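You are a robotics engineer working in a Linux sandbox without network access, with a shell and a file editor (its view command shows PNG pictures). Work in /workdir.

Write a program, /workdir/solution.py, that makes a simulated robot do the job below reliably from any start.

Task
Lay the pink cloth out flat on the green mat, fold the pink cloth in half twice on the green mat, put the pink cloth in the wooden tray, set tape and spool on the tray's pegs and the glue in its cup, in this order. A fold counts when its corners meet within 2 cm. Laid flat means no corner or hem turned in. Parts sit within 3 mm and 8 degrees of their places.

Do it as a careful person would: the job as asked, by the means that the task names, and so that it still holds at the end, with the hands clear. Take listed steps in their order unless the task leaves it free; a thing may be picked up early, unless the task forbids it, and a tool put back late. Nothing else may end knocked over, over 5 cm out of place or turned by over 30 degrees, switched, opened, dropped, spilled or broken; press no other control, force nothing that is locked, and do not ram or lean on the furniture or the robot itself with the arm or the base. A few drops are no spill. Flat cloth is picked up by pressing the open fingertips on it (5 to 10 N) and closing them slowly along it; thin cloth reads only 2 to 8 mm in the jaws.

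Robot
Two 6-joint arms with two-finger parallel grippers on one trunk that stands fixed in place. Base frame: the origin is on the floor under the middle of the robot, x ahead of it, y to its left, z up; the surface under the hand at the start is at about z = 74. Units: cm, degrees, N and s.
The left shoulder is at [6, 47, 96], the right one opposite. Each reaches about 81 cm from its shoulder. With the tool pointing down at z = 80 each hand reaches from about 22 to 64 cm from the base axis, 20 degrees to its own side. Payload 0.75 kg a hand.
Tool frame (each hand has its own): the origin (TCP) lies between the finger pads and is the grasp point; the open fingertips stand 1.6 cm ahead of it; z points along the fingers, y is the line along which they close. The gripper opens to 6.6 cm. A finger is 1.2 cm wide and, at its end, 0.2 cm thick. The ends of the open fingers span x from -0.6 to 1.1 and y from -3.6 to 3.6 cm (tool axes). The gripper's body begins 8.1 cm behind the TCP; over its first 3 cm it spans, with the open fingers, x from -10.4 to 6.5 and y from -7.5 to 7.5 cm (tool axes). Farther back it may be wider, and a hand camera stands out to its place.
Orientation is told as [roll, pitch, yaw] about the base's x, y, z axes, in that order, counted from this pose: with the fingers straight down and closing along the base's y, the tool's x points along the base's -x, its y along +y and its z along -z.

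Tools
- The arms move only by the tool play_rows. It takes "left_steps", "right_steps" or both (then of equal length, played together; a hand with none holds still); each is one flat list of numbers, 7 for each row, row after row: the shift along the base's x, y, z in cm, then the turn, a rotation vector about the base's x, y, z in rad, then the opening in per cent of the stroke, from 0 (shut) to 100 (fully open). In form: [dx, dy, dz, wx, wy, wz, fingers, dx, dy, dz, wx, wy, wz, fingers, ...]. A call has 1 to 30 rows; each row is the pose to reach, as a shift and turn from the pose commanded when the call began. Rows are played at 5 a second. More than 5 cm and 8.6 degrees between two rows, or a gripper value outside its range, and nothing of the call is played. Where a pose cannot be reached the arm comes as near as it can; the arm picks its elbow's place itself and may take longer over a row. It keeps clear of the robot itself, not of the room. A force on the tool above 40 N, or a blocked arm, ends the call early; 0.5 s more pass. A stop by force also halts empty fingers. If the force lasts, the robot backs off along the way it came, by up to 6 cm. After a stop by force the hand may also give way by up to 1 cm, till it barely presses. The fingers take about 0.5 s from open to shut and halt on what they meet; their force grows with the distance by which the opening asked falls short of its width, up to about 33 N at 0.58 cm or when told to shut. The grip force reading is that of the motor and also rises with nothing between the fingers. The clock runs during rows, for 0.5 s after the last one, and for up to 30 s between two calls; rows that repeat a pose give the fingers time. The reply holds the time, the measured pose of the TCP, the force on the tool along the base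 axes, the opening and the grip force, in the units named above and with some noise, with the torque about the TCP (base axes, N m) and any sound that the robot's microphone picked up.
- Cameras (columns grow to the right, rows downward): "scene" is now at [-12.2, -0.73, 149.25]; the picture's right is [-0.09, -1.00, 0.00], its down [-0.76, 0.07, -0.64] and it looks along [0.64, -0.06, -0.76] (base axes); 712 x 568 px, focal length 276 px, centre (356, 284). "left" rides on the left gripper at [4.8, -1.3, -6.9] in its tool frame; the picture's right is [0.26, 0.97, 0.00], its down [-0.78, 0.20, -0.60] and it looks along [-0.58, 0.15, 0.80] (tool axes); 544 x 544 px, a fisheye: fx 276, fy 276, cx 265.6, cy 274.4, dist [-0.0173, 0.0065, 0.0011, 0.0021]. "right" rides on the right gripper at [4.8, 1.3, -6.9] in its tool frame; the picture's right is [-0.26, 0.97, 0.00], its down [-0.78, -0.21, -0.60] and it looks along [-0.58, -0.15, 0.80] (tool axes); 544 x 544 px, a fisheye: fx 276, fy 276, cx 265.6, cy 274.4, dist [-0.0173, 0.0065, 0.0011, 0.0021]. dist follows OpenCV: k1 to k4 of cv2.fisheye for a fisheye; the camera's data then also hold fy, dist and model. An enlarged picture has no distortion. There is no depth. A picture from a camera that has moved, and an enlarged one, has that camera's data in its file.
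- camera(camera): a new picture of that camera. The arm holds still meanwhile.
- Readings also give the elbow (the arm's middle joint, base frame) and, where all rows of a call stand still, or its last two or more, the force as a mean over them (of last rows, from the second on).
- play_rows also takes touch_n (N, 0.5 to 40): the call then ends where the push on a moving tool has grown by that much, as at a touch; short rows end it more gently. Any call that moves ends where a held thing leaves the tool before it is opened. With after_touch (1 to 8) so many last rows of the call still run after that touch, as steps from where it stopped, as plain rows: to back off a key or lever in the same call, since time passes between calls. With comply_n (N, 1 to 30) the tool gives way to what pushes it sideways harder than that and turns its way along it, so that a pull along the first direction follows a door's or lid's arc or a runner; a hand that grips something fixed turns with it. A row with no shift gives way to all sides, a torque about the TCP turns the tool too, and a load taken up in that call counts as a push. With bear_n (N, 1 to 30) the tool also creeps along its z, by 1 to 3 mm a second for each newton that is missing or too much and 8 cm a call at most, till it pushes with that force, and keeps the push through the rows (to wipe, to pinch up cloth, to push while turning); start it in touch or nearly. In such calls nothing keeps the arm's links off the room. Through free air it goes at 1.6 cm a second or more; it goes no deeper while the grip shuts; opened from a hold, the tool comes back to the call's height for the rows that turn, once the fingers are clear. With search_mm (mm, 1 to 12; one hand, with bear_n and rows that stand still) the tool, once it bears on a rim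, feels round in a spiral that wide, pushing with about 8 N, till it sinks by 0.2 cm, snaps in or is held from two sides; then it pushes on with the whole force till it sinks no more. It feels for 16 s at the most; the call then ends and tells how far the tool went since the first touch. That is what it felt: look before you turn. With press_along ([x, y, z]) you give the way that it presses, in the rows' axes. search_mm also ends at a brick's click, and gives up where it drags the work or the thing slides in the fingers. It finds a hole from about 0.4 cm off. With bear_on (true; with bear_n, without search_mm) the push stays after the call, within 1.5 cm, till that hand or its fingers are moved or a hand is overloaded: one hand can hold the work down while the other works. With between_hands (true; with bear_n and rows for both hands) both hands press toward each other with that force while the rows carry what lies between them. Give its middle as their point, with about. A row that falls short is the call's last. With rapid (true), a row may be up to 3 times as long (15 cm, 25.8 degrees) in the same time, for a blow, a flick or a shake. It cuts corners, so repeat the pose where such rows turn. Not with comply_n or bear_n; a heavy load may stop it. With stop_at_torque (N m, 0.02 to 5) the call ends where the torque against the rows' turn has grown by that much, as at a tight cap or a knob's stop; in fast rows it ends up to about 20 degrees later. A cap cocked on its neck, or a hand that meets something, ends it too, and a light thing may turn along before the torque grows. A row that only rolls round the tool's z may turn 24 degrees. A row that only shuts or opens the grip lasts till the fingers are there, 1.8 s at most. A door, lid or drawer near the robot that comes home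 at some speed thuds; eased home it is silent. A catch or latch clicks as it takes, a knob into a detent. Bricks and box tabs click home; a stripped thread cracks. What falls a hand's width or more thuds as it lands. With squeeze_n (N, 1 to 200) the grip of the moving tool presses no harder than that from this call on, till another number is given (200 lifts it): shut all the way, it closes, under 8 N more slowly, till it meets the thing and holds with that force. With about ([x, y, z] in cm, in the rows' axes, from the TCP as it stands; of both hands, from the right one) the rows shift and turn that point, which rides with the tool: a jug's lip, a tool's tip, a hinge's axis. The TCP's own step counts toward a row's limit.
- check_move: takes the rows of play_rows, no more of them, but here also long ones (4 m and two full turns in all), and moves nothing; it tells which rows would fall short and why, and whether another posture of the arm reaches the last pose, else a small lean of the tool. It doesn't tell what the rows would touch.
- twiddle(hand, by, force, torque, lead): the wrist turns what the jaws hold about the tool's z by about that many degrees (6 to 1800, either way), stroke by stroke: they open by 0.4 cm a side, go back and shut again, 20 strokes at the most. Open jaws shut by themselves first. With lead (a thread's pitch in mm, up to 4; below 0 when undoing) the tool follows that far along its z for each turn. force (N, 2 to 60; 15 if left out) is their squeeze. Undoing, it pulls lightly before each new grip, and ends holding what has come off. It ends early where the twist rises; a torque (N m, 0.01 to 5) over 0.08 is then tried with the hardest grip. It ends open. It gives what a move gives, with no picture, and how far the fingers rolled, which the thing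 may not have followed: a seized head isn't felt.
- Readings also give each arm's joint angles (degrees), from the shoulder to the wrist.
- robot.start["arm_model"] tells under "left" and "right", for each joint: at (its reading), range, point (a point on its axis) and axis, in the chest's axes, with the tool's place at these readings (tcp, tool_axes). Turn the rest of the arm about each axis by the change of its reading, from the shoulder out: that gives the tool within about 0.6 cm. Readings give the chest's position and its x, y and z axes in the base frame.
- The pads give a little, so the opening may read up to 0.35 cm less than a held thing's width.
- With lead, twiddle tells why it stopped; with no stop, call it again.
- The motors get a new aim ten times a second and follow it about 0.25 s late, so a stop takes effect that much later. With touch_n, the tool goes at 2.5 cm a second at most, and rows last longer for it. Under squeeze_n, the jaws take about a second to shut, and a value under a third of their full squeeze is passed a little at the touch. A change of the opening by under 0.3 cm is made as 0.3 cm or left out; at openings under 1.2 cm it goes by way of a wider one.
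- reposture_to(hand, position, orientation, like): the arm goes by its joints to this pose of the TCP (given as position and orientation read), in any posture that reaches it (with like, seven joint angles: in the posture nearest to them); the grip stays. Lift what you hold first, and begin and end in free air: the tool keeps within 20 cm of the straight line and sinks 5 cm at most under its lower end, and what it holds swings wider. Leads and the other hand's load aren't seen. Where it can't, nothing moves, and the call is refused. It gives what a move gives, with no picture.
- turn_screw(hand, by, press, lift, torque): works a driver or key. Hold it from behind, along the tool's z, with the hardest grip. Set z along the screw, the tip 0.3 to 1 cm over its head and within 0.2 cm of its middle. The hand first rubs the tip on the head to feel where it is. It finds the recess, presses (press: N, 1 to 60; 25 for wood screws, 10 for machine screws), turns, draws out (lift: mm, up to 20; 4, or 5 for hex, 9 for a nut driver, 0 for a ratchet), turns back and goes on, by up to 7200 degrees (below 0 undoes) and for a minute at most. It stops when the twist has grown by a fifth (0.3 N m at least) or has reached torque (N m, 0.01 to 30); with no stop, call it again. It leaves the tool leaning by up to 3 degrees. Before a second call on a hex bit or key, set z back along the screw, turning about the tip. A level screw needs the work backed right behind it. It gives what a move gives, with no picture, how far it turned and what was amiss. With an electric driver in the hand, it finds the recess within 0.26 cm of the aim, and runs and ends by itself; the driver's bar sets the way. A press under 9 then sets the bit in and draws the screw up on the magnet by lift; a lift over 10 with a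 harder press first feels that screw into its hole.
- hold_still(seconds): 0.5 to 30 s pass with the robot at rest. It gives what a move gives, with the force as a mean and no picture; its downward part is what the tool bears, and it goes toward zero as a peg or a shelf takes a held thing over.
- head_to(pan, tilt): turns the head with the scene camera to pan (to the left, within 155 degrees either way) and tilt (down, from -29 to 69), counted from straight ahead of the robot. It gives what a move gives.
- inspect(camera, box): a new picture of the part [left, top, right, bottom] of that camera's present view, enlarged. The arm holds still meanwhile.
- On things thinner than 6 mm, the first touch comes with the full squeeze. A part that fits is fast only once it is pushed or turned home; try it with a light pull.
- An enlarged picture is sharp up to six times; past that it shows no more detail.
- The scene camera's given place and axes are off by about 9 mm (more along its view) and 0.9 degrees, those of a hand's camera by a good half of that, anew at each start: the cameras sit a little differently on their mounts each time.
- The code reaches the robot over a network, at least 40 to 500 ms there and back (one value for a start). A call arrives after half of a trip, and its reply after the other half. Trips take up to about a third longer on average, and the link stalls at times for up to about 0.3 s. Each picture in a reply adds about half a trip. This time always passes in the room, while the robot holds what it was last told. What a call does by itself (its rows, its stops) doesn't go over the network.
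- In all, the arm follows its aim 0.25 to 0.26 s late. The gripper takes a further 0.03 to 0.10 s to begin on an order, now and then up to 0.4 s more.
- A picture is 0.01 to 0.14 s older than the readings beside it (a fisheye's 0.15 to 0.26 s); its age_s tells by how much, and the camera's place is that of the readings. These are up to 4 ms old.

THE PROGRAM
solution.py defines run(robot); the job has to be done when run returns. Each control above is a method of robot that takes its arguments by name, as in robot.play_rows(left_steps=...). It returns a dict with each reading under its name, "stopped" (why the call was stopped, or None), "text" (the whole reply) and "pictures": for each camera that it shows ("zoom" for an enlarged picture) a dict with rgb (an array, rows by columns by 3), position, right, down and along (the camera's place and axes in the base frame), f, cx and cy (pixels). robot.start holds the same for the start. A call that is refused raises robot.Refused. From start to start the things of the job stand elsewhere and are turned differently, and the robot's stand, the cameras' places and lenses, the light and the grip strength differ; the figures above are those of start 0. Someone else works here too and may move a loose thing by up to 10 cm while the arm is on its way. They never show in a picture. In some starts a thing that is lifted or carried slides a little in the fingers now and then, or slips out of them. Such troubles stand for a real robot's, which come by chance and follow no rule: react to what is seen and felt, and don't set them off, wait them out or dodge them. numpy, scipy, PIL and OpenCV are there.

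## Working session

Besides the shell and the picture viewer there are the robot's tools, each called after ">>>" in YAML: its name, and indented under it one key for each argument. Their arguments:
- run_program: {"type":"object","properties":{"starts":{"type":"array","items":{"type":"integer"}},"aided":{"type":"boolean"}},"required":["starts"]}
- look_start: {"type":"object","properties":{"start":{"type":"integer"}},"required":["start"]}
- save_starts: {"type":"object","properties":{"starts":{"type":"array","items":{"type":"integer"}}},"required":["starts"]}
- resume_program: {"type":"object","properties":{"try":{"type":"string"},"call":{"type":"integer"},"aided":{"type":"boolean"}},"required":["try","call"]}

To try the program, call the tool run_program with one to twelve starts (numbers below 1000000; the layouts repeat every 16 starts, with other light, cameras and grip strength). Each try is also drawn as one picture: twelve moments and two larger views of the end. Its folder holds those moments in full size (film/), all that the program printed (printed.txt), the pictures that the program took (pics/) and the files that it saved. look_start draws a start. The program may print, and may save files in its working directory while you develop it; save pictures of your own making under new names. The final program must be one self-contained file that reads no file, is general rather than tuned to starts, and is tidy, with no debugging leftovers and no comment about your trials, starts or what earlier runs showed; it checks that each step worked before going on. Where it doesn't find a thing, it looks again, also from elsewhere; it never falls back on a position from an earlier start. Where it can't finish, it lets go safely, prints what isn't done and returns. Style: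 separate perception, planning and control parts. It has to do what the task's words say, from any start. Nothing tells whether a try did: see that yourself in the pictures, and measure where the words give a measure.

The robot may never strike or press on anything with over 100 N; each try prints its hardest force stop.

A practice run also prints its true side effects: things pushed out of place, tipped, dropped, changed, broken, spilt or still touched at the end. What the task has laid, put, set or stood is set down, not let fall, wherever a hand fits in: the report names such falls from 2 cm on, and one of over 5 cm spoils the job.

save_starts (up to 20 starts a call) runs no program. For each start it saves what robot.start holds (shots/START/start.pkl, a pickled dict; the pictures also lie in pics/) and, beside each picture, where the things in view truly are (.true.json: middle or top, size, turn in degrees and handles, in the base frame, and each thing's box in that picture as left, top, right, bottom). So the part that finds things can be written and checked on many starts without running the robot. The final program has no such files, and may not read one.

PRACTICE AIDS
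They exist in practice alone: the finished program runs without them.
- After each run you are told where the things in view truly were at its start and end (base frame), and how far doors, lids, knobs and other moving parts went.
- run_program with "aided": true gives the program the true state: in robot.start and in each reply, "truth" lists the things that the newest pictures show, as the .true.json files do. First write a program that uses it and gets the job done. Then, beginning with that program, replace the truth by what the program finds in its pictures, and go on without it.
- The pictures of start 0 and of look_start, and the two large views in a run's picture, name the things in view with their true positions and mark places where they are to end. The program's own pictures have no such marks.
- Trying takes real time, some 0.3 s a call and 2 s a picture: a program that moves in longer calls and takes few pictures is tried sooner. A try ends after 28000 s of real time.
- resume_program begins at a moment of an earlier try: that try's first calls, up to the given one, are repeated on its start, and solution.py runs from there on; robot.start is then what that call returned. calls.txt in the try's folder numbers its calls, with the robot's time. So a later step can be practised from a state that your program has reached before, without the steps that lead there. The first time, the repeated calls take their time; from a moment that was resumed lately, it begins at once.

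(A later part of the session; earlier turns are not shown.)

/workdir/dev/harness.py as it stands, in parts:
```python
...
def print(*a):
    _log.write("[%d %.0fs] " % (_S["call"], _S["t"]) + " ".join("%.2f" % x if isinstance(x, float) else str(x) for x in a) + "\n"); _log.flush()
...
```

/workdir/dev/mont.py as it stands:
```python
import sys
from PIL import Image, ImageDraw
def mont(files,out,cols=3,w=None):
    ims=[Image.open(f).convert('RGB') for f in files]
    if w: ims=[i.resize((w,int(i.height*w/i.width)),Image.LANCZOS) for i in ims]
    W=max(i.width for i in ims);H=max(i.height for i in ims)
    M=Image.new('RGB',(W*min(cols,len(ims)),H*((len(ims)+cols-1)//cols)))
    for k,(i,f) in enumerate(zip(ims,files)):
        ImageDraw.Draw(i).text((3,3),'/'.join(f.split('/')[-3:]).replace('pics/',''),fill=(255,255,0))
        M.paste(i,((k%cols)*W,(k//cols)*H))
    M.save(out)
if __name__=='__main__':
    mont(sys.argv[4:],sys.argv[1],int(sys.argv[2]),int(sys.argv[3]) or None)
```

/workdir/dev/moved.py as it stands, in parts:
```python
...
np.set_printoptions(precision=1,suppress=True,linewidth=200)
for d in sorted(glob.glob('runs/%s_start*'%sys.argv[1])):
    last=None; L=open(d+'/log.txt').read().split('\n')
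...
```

```bash
cd /workdir; python3 dev/brief.py runs/145_start* | cut -c1-900
```

```text
== runs/145_start0 001:0.26 
  [21 30s] HEAP Lb+ trail 002:0.40 Rb+ find_end 004:0.50 Rb+ <STOP r8 (left hand): changed by as much as w> 005:0.65 006:0.69 FLAT=8.50F(16.1) 
  [73 176s] END LbRb-[0.0,4.22] <spreading: a corner is not in the hand> 011:0.67 FLAT=9.00F(15.5) 
  [92 217s] END LbRb+ 019:0.97 FLAT=0.67T(33.8) 020:0.97 
  [127 290s] fold_once LbRb+ flip 028:0.53 032:0.48 F1=0.38(2.6) rot 033:0.49 F1=0.41(2.5) LbRb-[0.15,0.0] <folding: a corner is not in the hand> 040:0.47 F1=1.77(2.4) <starting over with the cloth: the cloth does> 041:0.47 
  [199 430s] HEAP Rb+ trail 042:0.29 043:0.31 Rb+ trail 044:0.26 045:0.31 Lb+ trail 046:0.39 Rb+ find_end 048:0.56 049:0.57 
  [267 633s] END LpRp+ <STOP r5 (left hand): changed by as much as w> 050:0.63 FLAT=10.84F(11.0) 
  [280 675s] HEAP Lb+ trail 052:0.36 Rb+ find_end 053:0.51 054:0.55 <gave up cloth SystemError('time')> end 769s
== runs/145_start1 001:0.29 
  [21 25s] HEAP Lb+ trail 003:0.46 Rb+ find_end 005:0.52 006:0.54 
  [56 113s] END LpRp+ <STOP r6 (right hand): changed by as much as > 007:0.39 
  [69 147s] HEAP Rb+ trail 009:0.36 Lb+ find_end <spreading: the cloth has slipped out> 010:0.22 
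  [100 228s] HEAP Rb+ trail 011:0.35 Lb+ find_end 012:0.40 Rb+ <STOP r7 (right hand): changed by as much as > 014:0.82 015:0.84 FLAT=5.05F(22.8) 
  [151 368s] END LbRb+ <STOP r5 (left hand): changed by as much as w> 023:0.93 FLAT=2.57F(31.3) 
  [184 439s] END LbRb+ <STOP r4 (left hand): changed by as much as w> 031:0.96 FLAT=1.20F(32.6) 
  [217 507s] END LbRb-[0.0,4.19] <spreading: a corner is not in the hand> 036:0.92 FLAT=2.73F(31.3) 
  [236 542s] END LbRb-[0.0,4.21] <spreading: a corner is not in the hand> 041:0.88 FLAT=4.17F(29.6) 
  [256 580s] END LbRb+ <STOP r4 (left hand): changed by as much as w> 049:0.98 FLAT=0.71T(32.2) 050:0.98 
  [292 651s] fold_once <SHORT left [36.22 13.95 76.1 ] [38.75 16.72 > <STOP r4 (left hand): the arm was blocked (ha> <folding: r4 (left hand): the arm was blocked> 054:0.95 
  [307 688s] fold_once LbRb+ flip 062:0.60 066:0.50 F1=0.78(2.1) rot 067:0.49 F1=1.01(2.0) <starting over with the cloth: the cloth does> 068:0.50 <gave up cloth SystemError('time')> end 766s
== runs/145_start10 001:0.33 
  [21 29s] HEAP Lb+ trail 003:0.28 Rb+ find_end <STOP r8 (right hand): changed by as much as > 005:0.84 006:0.85 FLAT=5.41F(19.6) 
  [56 121s] END LbRb-[0.18,0.0] <spreading: a corner is not in the hand> 013:0.85 FLAT=5.33F(21.2) 
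  [81 165s] END LbRb+ 021:0.98 FLAT=0.60T(34.1) 022:0.98 
  [117 234s] fold_once LbRb+ flip 030:0.52 034:0.49 F1=0.23(0.8) rot 035:0.49 F1=0.61(0.7) LbRb+ 043:0.40 flip 044:0.22 048:0.24 F2=0.51(2.8) 049:0.24 050:[[58.3, <STOWED False gap 2.8 [[-0.2, -1.1, 1.6], [0.> 
  [207 393s] take_packet Rp+ draw_in 051:0.20 052:0.26 053:0.26 <STOWED True gap 7.8 [[3.4, -2.3, 0.3], [3.0,> 055:0.20 056:0.26 fetch Rp+ 057:0.22 
  [237 456s] HEAP Rb+ trail 059:0.29 060:0.30 Rb+ trail 061:0.36 Lb+ find_end <STOP r5 (right hand): changed by as much as > 063:0.32 Lb+ <STOP r7 (left hand): changed by as much as w> 065:0.35 Rb+ <STOP r5 (right hand): changed by as much as > 067:0.48 <STOP r10 (right hand): changed by as much as> Rb+ <STOP r7 (right hand): changed by as much as > 069:0.38 070:0.37 
  [345 746s] HEAP <STOP r9 (left hand): changed by as much as w> Lb+ trail 071:0.35 Rb+ find_end <STOP r6 (right hand): changed by as much as > 073:0.33 Rb+ <STOP r6 (right hand): changed by as much as > 075:0.66 076:0.69 FLAT=12.60F(11.4) <gave up cloth SystemError('time')> end 892s
== runs/145_start12 001:0.26 
  [21 28s] HEAP Lb+ trail 002:0.34 Rb+ find_end 004:0.50 Lb+ <STOP r7 (left hand): changed by as much as w> 006:0.80 007:0.81 FLAT=5.32F(21.0) 
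  [74 171s] END LbRb+ 015:0.99 FLAT=0.45T(34.6) 016:0.99 
  [108 239s] fold_once LbRb-[0.0,4.22] <folding: a corner is not in the hand> 021:0.98 
  [127 277s] fold_once LbRb+ flip 029:0.58 033:0.50 F1=0.39(1.1) rot 034:0.51 F1=1.00(1.1) LbRb-[0.0,4.22] <folding: a corner is not in the hand> 039:0.47 F1=1.22(3.0) <starting over with the cloth: the cloth does> 040:0.47 
  [194 396s] HEAP Lb+ trail 041:0.40 Rb+ find_end 043:0.40 Rb-[0.15,0.0] 044:0.41 Rp+ <STOP r2 (right hand): changed by as much as > 045:0.35 Rb+ 047:0.45 Rb-[0.15,0.0] 048:0.44 Rp-[0.15,0.0] 049:0.43 Rb-[0.15,0.0] 050:0.41 Rb-[0.15,0.0] 051:0.42 <spreading: the hand found no hold> 052:0.44 
  [321 742s] HEAP Rb+ trail 054:0.37 Lb+ find_end 056:0.49 Rb+ <STOP r5 (right hand): changed by as much as > 057:0.85 058:0.87 FLAT=7.08F(21.0) <gave up cloth SystemError('time')> end 870s
== runs/145_start14 001:0.31 
  [21 29s] HEAP Lb-[0.0,6.55] 003:0.33 Lb+ trail 005:0.30 Rb-[0.14,0.0] 006:0.30 Rb-[0.14,0.0] 008:0.29 Rp+ find_end <STOP r7 (left hand): the held thing left the> <spreading: the cloth has slipped out> 009:[[18.2, 010:[[18.2, <spreading: the cloth is not in view> 011:[[18.2, 012:[[18.2, <spreading: the cloth is not in view> 013:[[18.2, 014:[[18.2, <spreading: the cloth is not in view> 015:[[18.2, 016:[[18.2, <spreading: the cloth is not in view> 017:[[18.2, 018:[[18.2, <spreading: the cloth is not in view> 019:[[18.2, 020:[[18.2, <spreading: the cloth is not in view> 021:[[18.2, 022:[[18.2, <spreading: the cloth is not in view> 023:[[18.2, 024:[[18.2, <spreading: the cloth is not in view> 025:[[18.2, 026:[[18.2, <spreading: the cloth is not in view> 027:[[18.2, 028:[[18.2, <spreading: the cloth is not in view> 029:[[18.2, 030:[[18.2, <spreading: the cloth is not in view> 031:[[18.2, 032
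== runs/145_start15 001:0.25 
  [21 31s] HEAP Lb+ trail 003:0.33 <SHORT right [32.71 -1.79 76.55] [31.24 -1.28> Rb+ find_end 004:0.42 Lb+ <STOP r7 (left hand): changed by as much as w> 005:0.77 006:0.84 FLAT=5.49F(20.7) 
  [72 180s] END LbRb-[0.18,0.0] <spreading: a corner is not in the hand> 013:0.82 FLAT=5.75F(20.5) 
  [96 227s] END LbRb-[0.14,0.0] <spreading: a corner is not in the hand> 020:0.79 FLAT=7.34F(20.2) 
  [121 275s] END LpRp+ 021:0.76 FLAT=6.84F(15.7) 
  [134 316s] END LbRb+ 029:0.99 FLAT=0.47T(34.2) 030:0.99 
  [170 389s] fold_once LbRb+ flip 038:0.53 042:0.49 F1=0.50(0.8) rot 043:0.49 F1=0.52(0.9) LbRb-[0.22,0.0] <folding: a corner is not in the hand> 050:0.45 F1=1.86(0.7) <starting over with the cloth: the cloth does> 051:0.45 
  [242 531s] HEAP Lb+ trail 053:0.29 054:0.32 Rb+ trail 055:0.25 056:0.29 Lb-[0.0,6.23] 058:0.29 Lb+ trail 059:0.27 <STOP r18 (right hand): the held thing left t> Rb+ find_end <STOP r6 (right hand): changed by as much as > 061:0.22 Rb+ 063:0.35 Rb-[0.14,0.0] 064:0.37 Rb+ <STOP r10 (right hand): changed by as much as> 065:0.69 Lb+ <STOP r7 (left hand): changed by as much as w> 066:0.70 067:0.71 FLAT=6.10F(18.2) <gave up cloth SystemError('time')> end 960s
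== runs/145_start2 001:0.32 
  [21 28s] HEAP Lb+ trail 002:0.30 Rb+ find_end 004:0.48 Lb+ <STOP r5 (left hand): changed by as much as w> 006:0.77 007:0.78 FLAT=7.44F(16.8) 
  [73 159s] END LbRb+ 015:0.99 FLAT=0.70T(34.5) 016:0.99 
  [107 224s] fold_once LbRb+ flip 024:0.50 028:0.47 F1=0.78(0.9) rot 029:0.48 F1=0.69(0.6) LbRb+ 037:0.39 flip 038:0.20 042:0.25 F2=1.48(2.3) <starting over with the cloth: the cloth does> 043:0.25 
  [194 376s] HEAP Lb+ trail 044:0.30 Rb+ find_end <STOP r8 (right hand): changed by as much as > 046:0.88 047:0.90 FLAT=2.47F(23.3) 
  [228 468s] END LbRb+ 055:0.97 FLAT=0.79T(33.6) 056:0.97 
  [264 538s] fold_once LbRb-[0.0,4.17] <folding: a corner is not in the hand> 061:0.97 
  [283 576s] fold_once <STOP r9 (left hand): changed by as much as w> LbRb+ flip 069:0.56 073:0.50 F1=0.40(1.1) rot 074:0.50 F1=0.52(1.0) LbRb-[0.21,0.0] <folding: a corner is not in the hand> 081:0.46 F1=2.11(1.3) <starting over with the cloth: the cloth does> 082:0.46 
  [358 709s] HEAP Lb+ trail 084:0.33 Rb+ find_end <STOP r12 (right hand): changed by as much as> 085:0.36 Lb+ <STOP r6 (left hand): changed by as much as w> 087:0.64 088:0.64 FLAT=9.83F(16.8) <gave up cloth SystemError('time')> end 845s
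== runs/145_start3 001:0.24 
  [21 29s] HEAP Lb-[0.0,6.56] 002:0.25 Lb+ trail 003:0.33 Rb+ find_end <STOP r8 (left hand): changed by as much as w> 005:0.63 006:0.63 FLAT=13.68F(14.8) 
  [71 165s] END LbRb-[0.16,0.0] <spreading: a corner is not in the hand> 013:0.64 FLAT=13.69F(15.3) 
  [95 213s] END <STOP r10 (left hand): changed by as much as > LbRb-[0.16,0.0] <spreading: a corner is not in the hand> 020:0.61 FLAT=14.60F(15.6) 
  [121 262s] END <STOP r18 (right hand): the held thing left t> LpRp+ <STOP r4 (left hand): changed by as much as w> 021:0.57 
  [135 302s] END LbRb+ <STOP r5 (right hand): changed by as much as > 029:0.79 FLAT=7.15F(20.4) 
  [169 374s] HEAP Rb-[1.36,0.0] 030:0.77 Lb+ trail 032:0.34 Rb-[0.18,0.0] 033:0.32 Rb+ find_end 034:0.38 Rb+ <STOP r8 (left hand): changed by as much as w> 036:0.35 Rb+ 037:0.41 Lb+ <STOP r9 (left hand): changed by as much as w> 038:0.71 039:0.73 FLAT=9.60F(14.2) 
  [284 688s] END LbRb+ 047:0.88 FLAT=3.54F(28.3) 
  [317 759s] END LbRb+ <STOP r4 (right hand): changed by as much as > 055:0.95 FLAT=2.47F(31.9) <gave up cloth SystemError('time')> end 830s
== runs/145_start4 001:0.30 
  [21 24s] HEAP Lb+ trail 002:0.44 Rb+ find_end 004:0.50 Rb+ <STOP r4 (right hand): the held thing left th> <spreading: the cloth has slipped out> 006:0.17 
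  [72 149s] HEAP Lb+ trail 008:0.42 Rb-[0.18,0.0] 009:0.42 Rb+ find_end 011:0.44 Rb+ <STOP r7 (right hand): changed by as much as > 013:0.79 014:0.80 FLAT=7.20F(19.4) 
  [140 319s] END LbRb+ 022:0.96 FLAT=1.12F(33.0) 
  [174 386s] END <SHORT left [37.28 13.18 76.11] [39.81 16.01 > <STOP r3 (left hand): the arm was blocked (ha> <spreading: r3 (left hand): the arm was block> 026:0.95 FLAT=2.18F(31.8) 
  [189 418s] END <SHORT left [39.31 13.33 76.1 ] [41.65 16.04 > <STOP r4 (left hand): the arm was blocked (ha> <spreading: r4 (left hand): the arm was block> 030:0.90 FLAT=4.10F(29.1) 
  [204 450s] END LbRb+ 038:0.99 FLAT=0.81F(34.6) 
  [239 515s] END LbRb+ <STOP r4 (right hand): changed by as much as > 046:0.99 FLAT=0.42T(34.6) 047:0.99 
  [273 576s] fold_once LbRb+ flip 055:0.51 059:0.49 F1=0.58(1.6) rot 060:0.50 F1=0.49(1.5) LbRb+ 068:0.43 <folding: a layer is not in the hand> 069:0.47 F1=0.80(1.2) LbRb+ 077:0.40 <folding: a layer is not in the hand> 078:0.46 F1=1.14(1.1) <starting over with the cloth: the cloth does> 079:0.46 
  [381 743s] HEAP Lb+ trail 081:0.25 Rb+ trail 082:0.28 083:0.31 Rb+ trail 084:0.30 Lb+ find_end 086:0.50 Rb+ <STOP r6 (right hand): changed by as much as > 088:0.76 089:0.79 FLAT=5.90F(19.1) <gave up cloth SystemError('time')> end 970s
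== runs/145_start5 001:0.31 
  [21 28s] HEAP Lb-[0.0,6.59] 002:0.31 Lb+ trail 003:0.30 Rb+ find_end 004:0.47 Lb+ <STOP r8 (right hand): changed by as much as > 005:0.80 006:0.86 FLAT=10.87F(18.3) 
  [88 206s] END LbRb-[0.13,0.0] <spreading: a corner is not in the hand> 013:0.81 FLAT=10.23F(19.1) 
  [113 254s] END LbRb+ 021:0.85 FLAT=5.30F(25.7) 
  [147 324s] END LbRb+ 029:0.94 FLAT=2.28F(31.5) 
  [181 395s] END LbRb+ 037:0.98 FLAT=1.10F(33.9) 
  [216 473s] END LbRb+ <STOP r4 (left hand): changed by as much as w> 045:0.96 FLAT=2.33F(31.7) 
  [251 547s] END LbRb+ 053:0.99 FLAT=0.55T(34.4) 
  [284 613s] END LbRb+ <STOP r4 (left hand): changed by as much as w> 061:0.97 FLAT=2.14F(33.2) 
  [319 684s] END LbRb+ 069:0.98 FLAT=0.54T(34.1) 070:0.98 
  [354 753s] fold_once LbRb+ flip 078:0.53 082:0.49 F1=0.58(1.8) rot 083:0.48 F1=0.71(2.0) LbRb+ 091:0.44 <folding: a layer is not in the hand> 092:0.48 F1=0.76(2.0) <STOP r9 (left hand): changed by as much as w> LbRb+ 100:0.41 <folding: a layer is not in the hand> 101:0.46 F1=1.26(2.0) <starting over with the cloth: the cloth does> 102:0.46 <gave up cloth SystemError('time')> end 957s
== runs/145_start7 001:0.22 
  [21 28s] HEAP Lb+ trail 003:0.32 Rb+ find_end 005:0.44 Rb+ <STOP r10 (right hand): changed by as much as> 006:0.74 007:0.79 FLAT=9.63F(15.9) 
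  [74 170s] END LbRb-[0.0,4.19] <spreading: a corner is not in the hand> 012:0.76 FLAT=10.60F(14.3) 
  [93 218s] END LbRb+ 020:0.94 FLAT=2.59F(32.7) 
  [127 288s] END LbRb+ <STOP r4 (left hand): changed by as much as w> 028:0.98 FLAT=0.81F(34.1) 
  [160 355s] END LbRb+ 036:0.98 FLAT=0.59T(34.4) 037:0.98 
  [195 421s] fold_once LbRb+ flip 045:0.53 049:0.49 F1=0.37(0.9) rot 050:0.49 F1=0.49(0.9) LbRb+ 058:0.41 <folding: a layer is not in the hand> 059:0.45 F1=2.13(1.2) <starting over with the cloth: the cloth does> 060:0.45 
  [271 554s] HEAP Lb+ trail 062:0.63 Rb+ find_end 064:0.51 Rb+ <STOP r9 (right hand): changed by as much as > 066:0.81 Lb+ 067:0.52 068:0.53 
  [340 736s] HEAP Lb+ trail 069:0.42 Rb+ find_end 070:0.47 Rb+ <STOP r9 (right hand): changed by as much as > 072:0.85 073:0.88 FLAT=6.99F(20.1) <gave up cloth SystemError('time')> end 870s
== runs/145_start9 001:0.30 
  [21 27s] HEAP Lb+ trail 003:0.34 Rb+ find_end 005:0.45 Lb+ <STOP r6 (right hand): changed by as much as > 006:0.37 Lb+ 008:0.52 009:0.54 
  [92 220s] END LpRp+ <STOP r4 (left hand): changed by as much as w> 010:0.59 
  [105 265s] END LbRb+ <STOP r4 (left hand): changed by as much as w> 018:0.94 FLAT=2.36F(31.2) 
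  [139 338s] END LbRb+ 026:0.95 FLAT=1.20F(32.4) 
  [173 404s] END LbRb+ <STOP r5 (left hand): changed by as much as w> 034:0.97 FLAT=1.16F(33.4) 
  [206 479s] END <STOP r9 (left hand): changed by as much as w> LbRb-[0.0,4.19] <spreading: a corner is not in the hand> 039:0.97 FLAT=0.90T(33.5) 
  [227 519s] END LbRb-[0.0,4.15] <spreading: a corner is not in the hand> 044:0.91 FLAT=2.32F(30.9) 
  [247 563s] END LbRb+ 052:0.95 FLAT=1.30F(33.2) 
  [282 638s] END LbRb+ <STOP r4 (left hand): changed by as much as w> 060:0.98 FLAT=0.40T(33.5) 
  [315 704s] END LbRb-[0.15,0.0] <spreading: a corner is not in the hand> 067:0.97 FLAT=0.81T(33.5) 
  [339 749s] HEAP Rb+ trail 068:0.34 Lb+ find_end 070:0.47 Lb+ <STOP r9 (left hand): changed by as much as w> 072:0.66 073:0.67 FLAT=7.10F(18.1) <gave up cloth SystemError('time')> end 885s
```

```bash
cd /workdir; grep -h "flat? True" runs/145_start{5,9}/log.txt | cut -c1-330; grep -h calibrated runs/145_start{5,9}/log.txt | cut -c1-150; grep -h -B3 -A3 "SHORT left" runs/145_start{1,4}/log.txt | cut -c1-420; f=""; for s in 145_start0 145_start1 145_start4 145_start5 141_start0 141_start2 141_start9 141_start1 141_start14 141_start6 141_start7 145_start10; do f="$f $(ls runs/$s/d*zoom.jpg | head -1)"; done; python3 dev/mont.py /tmp/m.png 3 620 $f
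```

```text
[284 613s]   flat? True flaw 0.55 cover 0.988 sides [35.41 34.76 34.73 34.76] diag [50.15 48.6 ] dents [0.3  0.4  0.04 0.59] cham [0.3  0.57 0.78 0.18] ext 23.7 mid [48.15 -0.76] TRUE open 0.99 sides [35.  34.4 35.  34.9] z [0.4 0.7 0.  0. ] err [[0.4, 0.3], [0.0, 0.0], [-0.2, -0.4], [-0.4, 0.4]]
[353 753s]   flat? True flaw 0.54 cover 0.982 sides [34.72 35.03 34.83 34.58] diag [49.51 48.88] dents [0.24 0.42 0.04 0.26] cham [0.32 0.45 0.76 0.72] ext 20.9 mid [46.55 -1.78] TRUE open 0.99 sides [34.9 34.6 35.  34.1] z [0.4 0.4 0.  0. ] err [[-0.2, 0.1], [0.0, 0.0], [-0.2, -0.4], [-0.3, -0.4]]
[227 519s]   flat? True flaw 0.90 cover 0.968 sides [34.73 33.83 33.83 34.72] diag [48.14 48.79] dents [0.07 0.13 0.07 0.25] cham [ 0.6   0.31  0.39 -0.11] ext 23.4 mid [47.7  -2.57] TRUE open 0.97 sides [33.6 33.5 34.6 34. ] z [2.1 0.  0.  0.5] err [[1.1, 1.1], [-0.0, -0.0], [0.3, -0.3], [-0.5, 0.2]]
[315 704s]   flat? True flaw 0.40 cover 0.983 sides [34.47 34.82 34.61 34.63] diag [48.89 49.07] dents [0.16 0.14 0.16 0.26] cham [0.46 0.5  0.1  0.11] ext 22.9 mid [47.41 -1.1 ] TRUE open 0.98 sides [33.5 35.  34.8 33.9] z [1.9 0.  0.  0.5] err [[1.2, 0.8], [0.2, 0.1], [0.0, 0.3], [-0.2, 0.1]]
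[339 749s]   flat? True flaw 0.81 cover 0.965 sides [34.02 33.94 34.12 34.84] diag [48.09 48.73] dents [0.25 0.34 0.13 0.24] cham [0.53 0.51 0.11 0.29] ext 22.8 mid [47.62 -1.02] TRUE open 0.97 sides [33.5 34.  34.3 33.8] z [1.9 0.  0.  0.4] err [[1.3, 0.9], [0.7, 0.3], [0.0, 0.4], [-0.2, -0.2]]
[20 28s] calibrated Frame(origin=array([43.4 , -4.41]), yaw=0.3237038458601802) [-0.6   0.59] [5, 5] {'left': 0.0, 'right': 0.0}
[20 27s] calibrated Frame(origin=array([43.35, -5.  ]), yaw=0.2178517952434902) [-0.65  0.  ] [5, 5] {'left': 0.0, 'right': 0.0}
[292 651s] STAGE fold_once [1.34, 1.36]
[299 675s]      mouth d051_mouth.jpg aside 0.1 depth 0.0
[300 675s]      mouth d052_mouth.jpg aside 0.0 depth 0.1
[302 680s]      SHORT left [36.22 13.95 76.1 ] [38.75 16.72 75.91] [25.6, 34.7, 0.0, 115.3, 78.9, 39.6, -46.2]
[302 680s]      slid [('l', -52, array([2.41, 2.87, 0.18])), ('r', 38, array([0.37, 0.15, 0.9 ]))]
[302 680s]      vary {'AIM_LOOSE': False}
[303 680s]      bite left d053_bite.jpg cover 0.1 tail 0.5 true tail 5.5 out -0.4 z 1.0 tipz 0.18 want 2.00
--
[174 386s] STAGE lay_from_end [1.37, 1.37]
[181 404s]      mouth d023_mouth.jpg aside 0.2 depth 0.2
[182 404s]      mouth d024_mouth.jpg aside -0.0 depth -0.4
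[184 410s]      SHORT left [37.28 13.18 76.11] [39.81 16.01 75.93] [25.7, 35.2, 0.0, 113.9, 77.5, 38.0, -41.5]
[184 410s]      slid [('l', -52, array([2.43, 2.95, 0.17])), ('r', 32, array([0.26, 0.17, 0.83]))]
[184 410s]      vary {'AIM_LOOSE': True}
[185 410s]      bite left d025_bite.jpg cover 0.1 tail 0.5 true tail 6.0 out 0.2 z 0.5 tipz 0.17 want 2.00
--
[189 418s] STAGE lay_from_end [4.21, 4.18]
[196 437s]      mouth d027_mouth.jpg aside -0.2 depth -0.2
[197 437s]      mouth d028_mouth.jpg aside 0.2 depth 0.1
[199 442s]      SHORT left [39.31 13.33 76.1 ] [41.65 16.04 75.97] [24.3, 37.3, 0.0, 108.8, 72.1, 40.3, -37.4]
[199 442s]      slid [('l', -55, array([2.22, 2.8 , 0.25])), ('r', 32, array([ 0.13, -0.  ,  0.74]))]
[199 442s]      vary {'AIM_LOOSE': True}
[200 442s]      bite left d029_bite.jpg cover 0.1 tail 0.5 true tail 7.2 out 0.1 z 0.2 tipz 0.25 want 2.00
```

View /tmp/m.png

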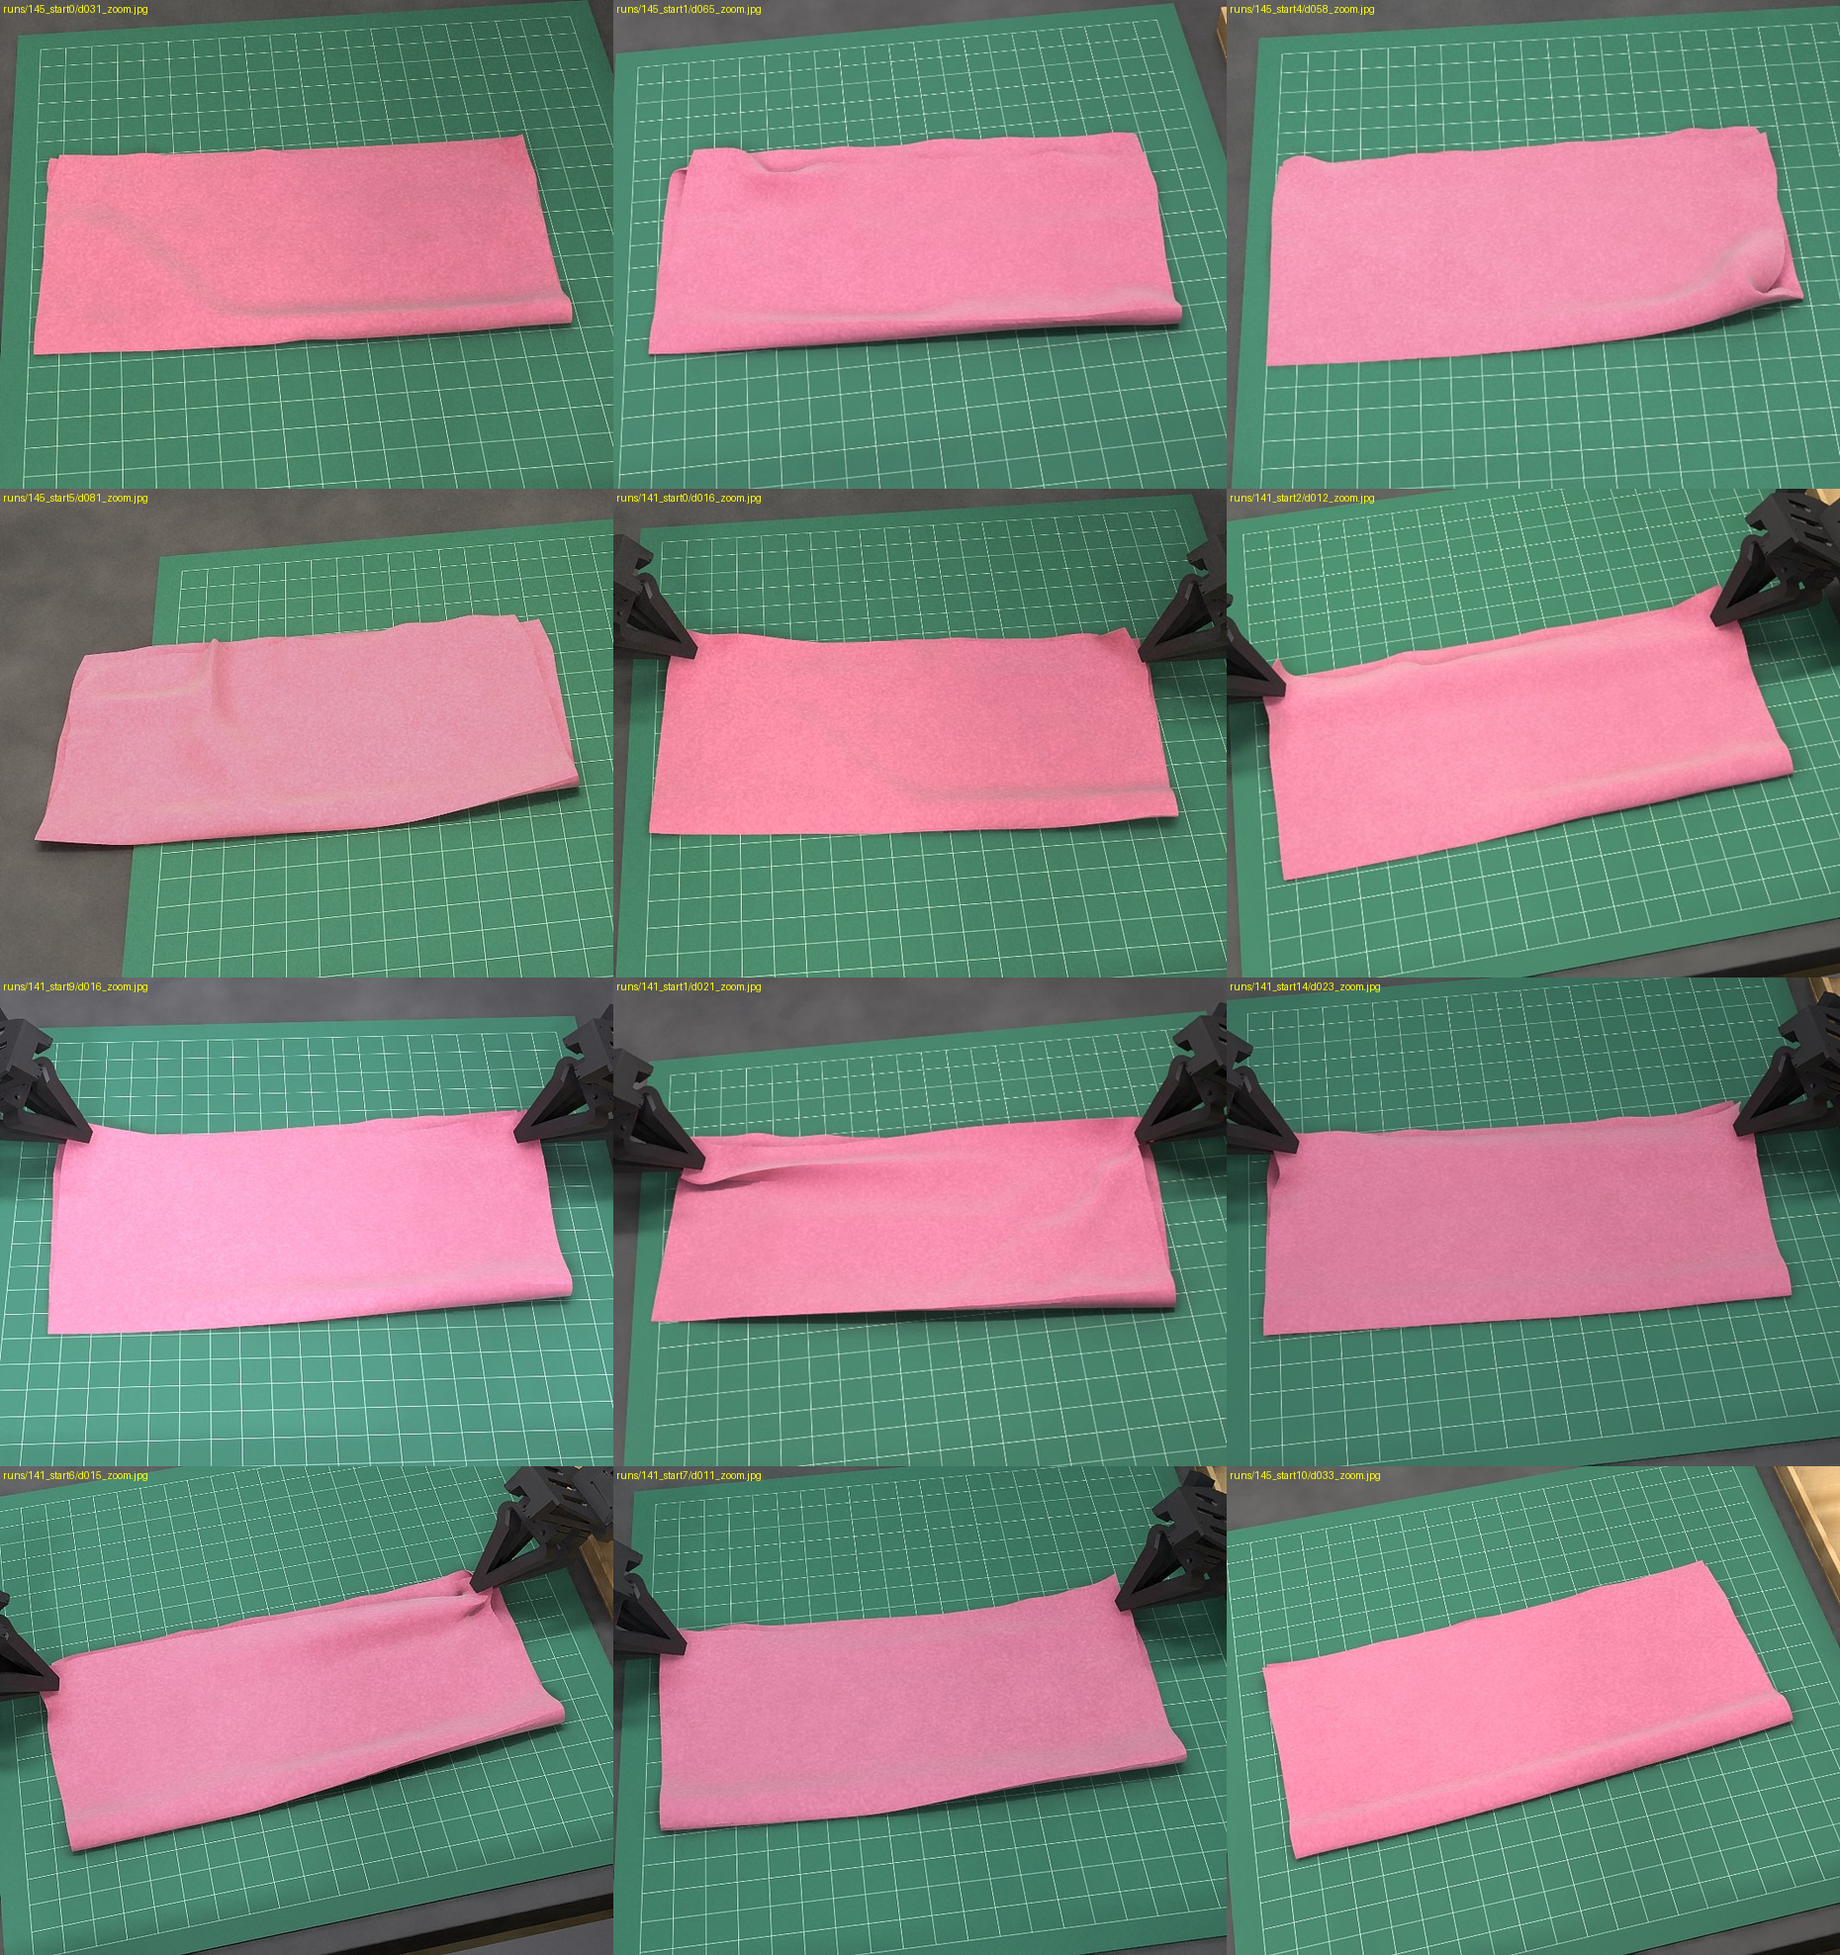

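```bash
cd /workdir; cat > /tmp/f.py <<'EOF'
import re,glob,subprocess
files=[]; n={}
for run in ("141","145"):
  for d in sorted(glob.glob("runs/%s_start*"%run)):
    L=open(d+"/log.txt").read().split("\n"); buf=[]; stage=""
    for l in L:
        if "STAGE" in l: stage=l.split()[3]; buf=[]
        buf.append(l)
        if "take [" in l:
            two=l.count("'B")==2
            ok="-> True" in l
            if two and stage in("lay_from_end","fold_once"):
                w=eval(l[l.rindex("["):]); k=(run,stage,"ok" if ok else "L" if w[0]<.1 else "R"); n[k]=n.get(k,0)+1
                if not ok and run=="145":
                    side=0 if w[0]<.1 else 1
                    m=[x for x in buf if " mouth " in x]; b=[x for x in buf if "bite "+("left","right")[side] in x]; s=[x for x in buf if "slid" in x]
                    if len(m)==2 and b:
                        print(d[5:],stage[:4],"LR"[side],m[side][-22:],re.findall(r"\('.', (-?\d+), array\((\[.*?\])\)",s[0])[side],[x[x.index("cover"):x.index("true")] for x in b])
                        files+=[d+"/"+re.search(r"d\d+_\w+.jpg",x).group(0) for x in (m[side],b[0],b[-1])]
            buf=[]
print(n)
subprocess.run(["python3","dev/mont.py","/tmp/m.png","9","215"]+files)
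EOF
python3 /tmp/f.py; grep -h "flat?" runs/14[15]_start*/log.txt | awk '$6<2.5' | grep -o "ext.*mid \[[^]]*\]" | tr '\n' ';'
```

```text
145_start0 lay_ L  aside -0.0 depth -0.2 ('-51', '[-0.08,  0.01,  0.38]') ['cover 0.1 tail 3.7 ', 'cover 0.1 tail 2.2 ']
145_start1 lay_ L pg aside 0.0 depth 0.1 ('-39', '[-0.3 , -0.08,  0.47]') ['cover 0.1 tail 3.6 ', 'cover 0.1 tail 2.7 ']
145_start1 lay_ L g aside 0.6 depth -0.1 ('-56', '[-0.37, -0.58,  0.29]') ['cover 0.1 tail 0.9 ', 'cover 0.1 tail 3.2 ']
145_start10 lay_ R pg aside 0.0 depth 0.1 ('31', '[ 0.11, -0.13,  0.53]') ['cover 0.1 tail 4.3 ', 'cover 0.1 tail 2.5 ']
145_start12 fold L g aside 0.0 depth -0.1 ('-40', '[-0.26,  0.13,  0.44]') ['cover 0.1 tail 3.8 ', 'cover 0.1 tail 2.6 ']
145_start15 lay_ R  aside -0.0 depth -0.0 ('46', '[-0.14,  0.1 ,  0.45]') ['cover 0.1 tail 4.6 ', 'cover 0.1 tail 2.4 ']
145_start15 lay_ R g aside 0.0 depth -0.2 ('43', '[ 0.  , -0.03,  0.53]') ['cover 0.1 tail 4.9 ', 'cover 0.1 tail 2.4 ']
145_start2 fold L pg aside 0.0 depth 0.1 ('-40', '[-0.2 ,  0.09,  0.4 ]') ['cover 0.1 tail 4.2 ', 'cover 0.1 tail 2.6 ']
145_start3 lay_ R g aside 0.1 depth -0.5 ('90', '[0.24, 0.29, 0.71]') ['cover 0.1 tail 0.5 ', 'cover 0.1 tail 0.5 ']
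145_start3 lay_ R  aside -0.0 depth -0.8 ('88', '[-0.5 ,  0.28,  0.1 ]') ['cover 0.1 tail 0.5 ', 'cover 0.1 tail 0.6 ']
145_start5 lay_ R g aside 0.0 depth -1.0 ('31', '[-0.07, -0.  ,  0.58]') ['cover 0.1 tail 5.5 ', 'cover 0.2 tail 2.4 ']
145_start7 lay_ L  aside -0.2 depth -0.2 ('-27', '[0.06, 0.07, 0.6 ]') ['cover 0.1 tail 6.1 ', 'cover 0.1 tail 0.9 ']
145_start9 lay_ L g aside -0.3 depth 0.2 ('-39', '[-0.36,  0.1 ,  0.69]') ['cover 0.1 tail 3.8 ', 'cover 0.1 tail 2.6 ']
145_start9 lay_ L g aside 0.9 depth -0.3 ('-40', '[-0.43,  0.39,  0.28]') ['cover 0.1 tail 1.4 ', 'cover 0.1 tail 3.2 ']
145_start9 lay_ R g aside -0.0 depth 0.2 ('46', '[-0.11,  0.01,  0.42]') ['cover 0.1 tail 3.2 ', 'cover 0.1 tail 2.6 ']
{('141', 'lay_from_end', 'ok'): 30, ('141', 'fold_once', 'ok'): 7, ('141', 'lay_from_end', 'R'): 7, ('141', 'lay_from_end', 'L'): 4, ('141', 'fold_once', 'R'): 1, ('145', 'lay_from_end', 'L'): 6, ('145', 'lay_from_end', 'ok'): 30, ('145', 'fold_once', 'ok'): 10, ('145', 'lay_from_end', 'R'): 7, ('145', 'fold_once', 'L'): 2}
ext 22.4 mid [46.45 -4.65];ext 20.0 mid [47.77 -7.82];ext 21.0 mid [48.94 -6.18];ext 20.4 mid [48.29 -6.66];ext 21.8 mid [47.77 -5.77];ext 21.5 mid [47.2  -2.54];ext 21.2 mid [49.36 -6.47];ext 20.4 mid [47.29 -7.79];ext 19.6 mid [46.36 -8.03];ext 20.7 mid [47.49 -7.3 ];ext 21.9 mid [47.58 -1.71];ext 20.6 mid [47.61 -6.54];ext 19.8 mid [48.15 -6.86];ext 20.8 mid [47.73 -6.69];ext 28.6 mid [49.06  0.78];ext 20.2 mid [47.41 -6.44];ext 23.1 mid [48.6  -2.04];ext 21.5 mid [45.63 -1.29];ext 20.5 mid [48.29 -6.76];ext 21.1 mid [46.89 -2.49];ext 22.5 mid [47.41 -0.57];ext 19.5 mid [48.44 -6.71];ext 20.8 mid [47.58 -6.79];ext 21.3 mid [46.71 -2.38];ext 21.0 mid [48.91 -6.42];ext 30.6 mid [54.17  1.71];ext 21.7 mid [47.96 -5.38];ext 20.4 mid [48.85 -7.35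];ext 23.0 mid [47.9  -0.91];ext 23.2 mid [47.42 -0.72];ext 22.7 mid [47.36 -1.9 ];ext 21.4 mid [46.54 -1.73];ext 20.7 mid [47.15 -1.32];ext 24.0 mid [49.44 -1.33];ext 21.0 mid [47.39 -2.11];ext 23.7 mid [48.15 -0.76];ext 21.1 mid [46.91 -2.05];ext 20.9 mid [46.55 -1.78];ext 20.5 mid [47.13 -5.16];ext 21.1 mid [47.77 -4.71];ext 24.3 mid [49.68 -2.2 ];ext 23.5 mid [48.4  -2.76];ext 23.8 mid [47.75 -2.51];ext 23.4 mid [47.7  -2.57];ext 21.1 mid [47.5  -3.18];ext 23.0 mid [48.08 -1.51];ext 22.9 mid [47.41 -1.1 ];ext 22.8 mid [47.62 -1.02];
```

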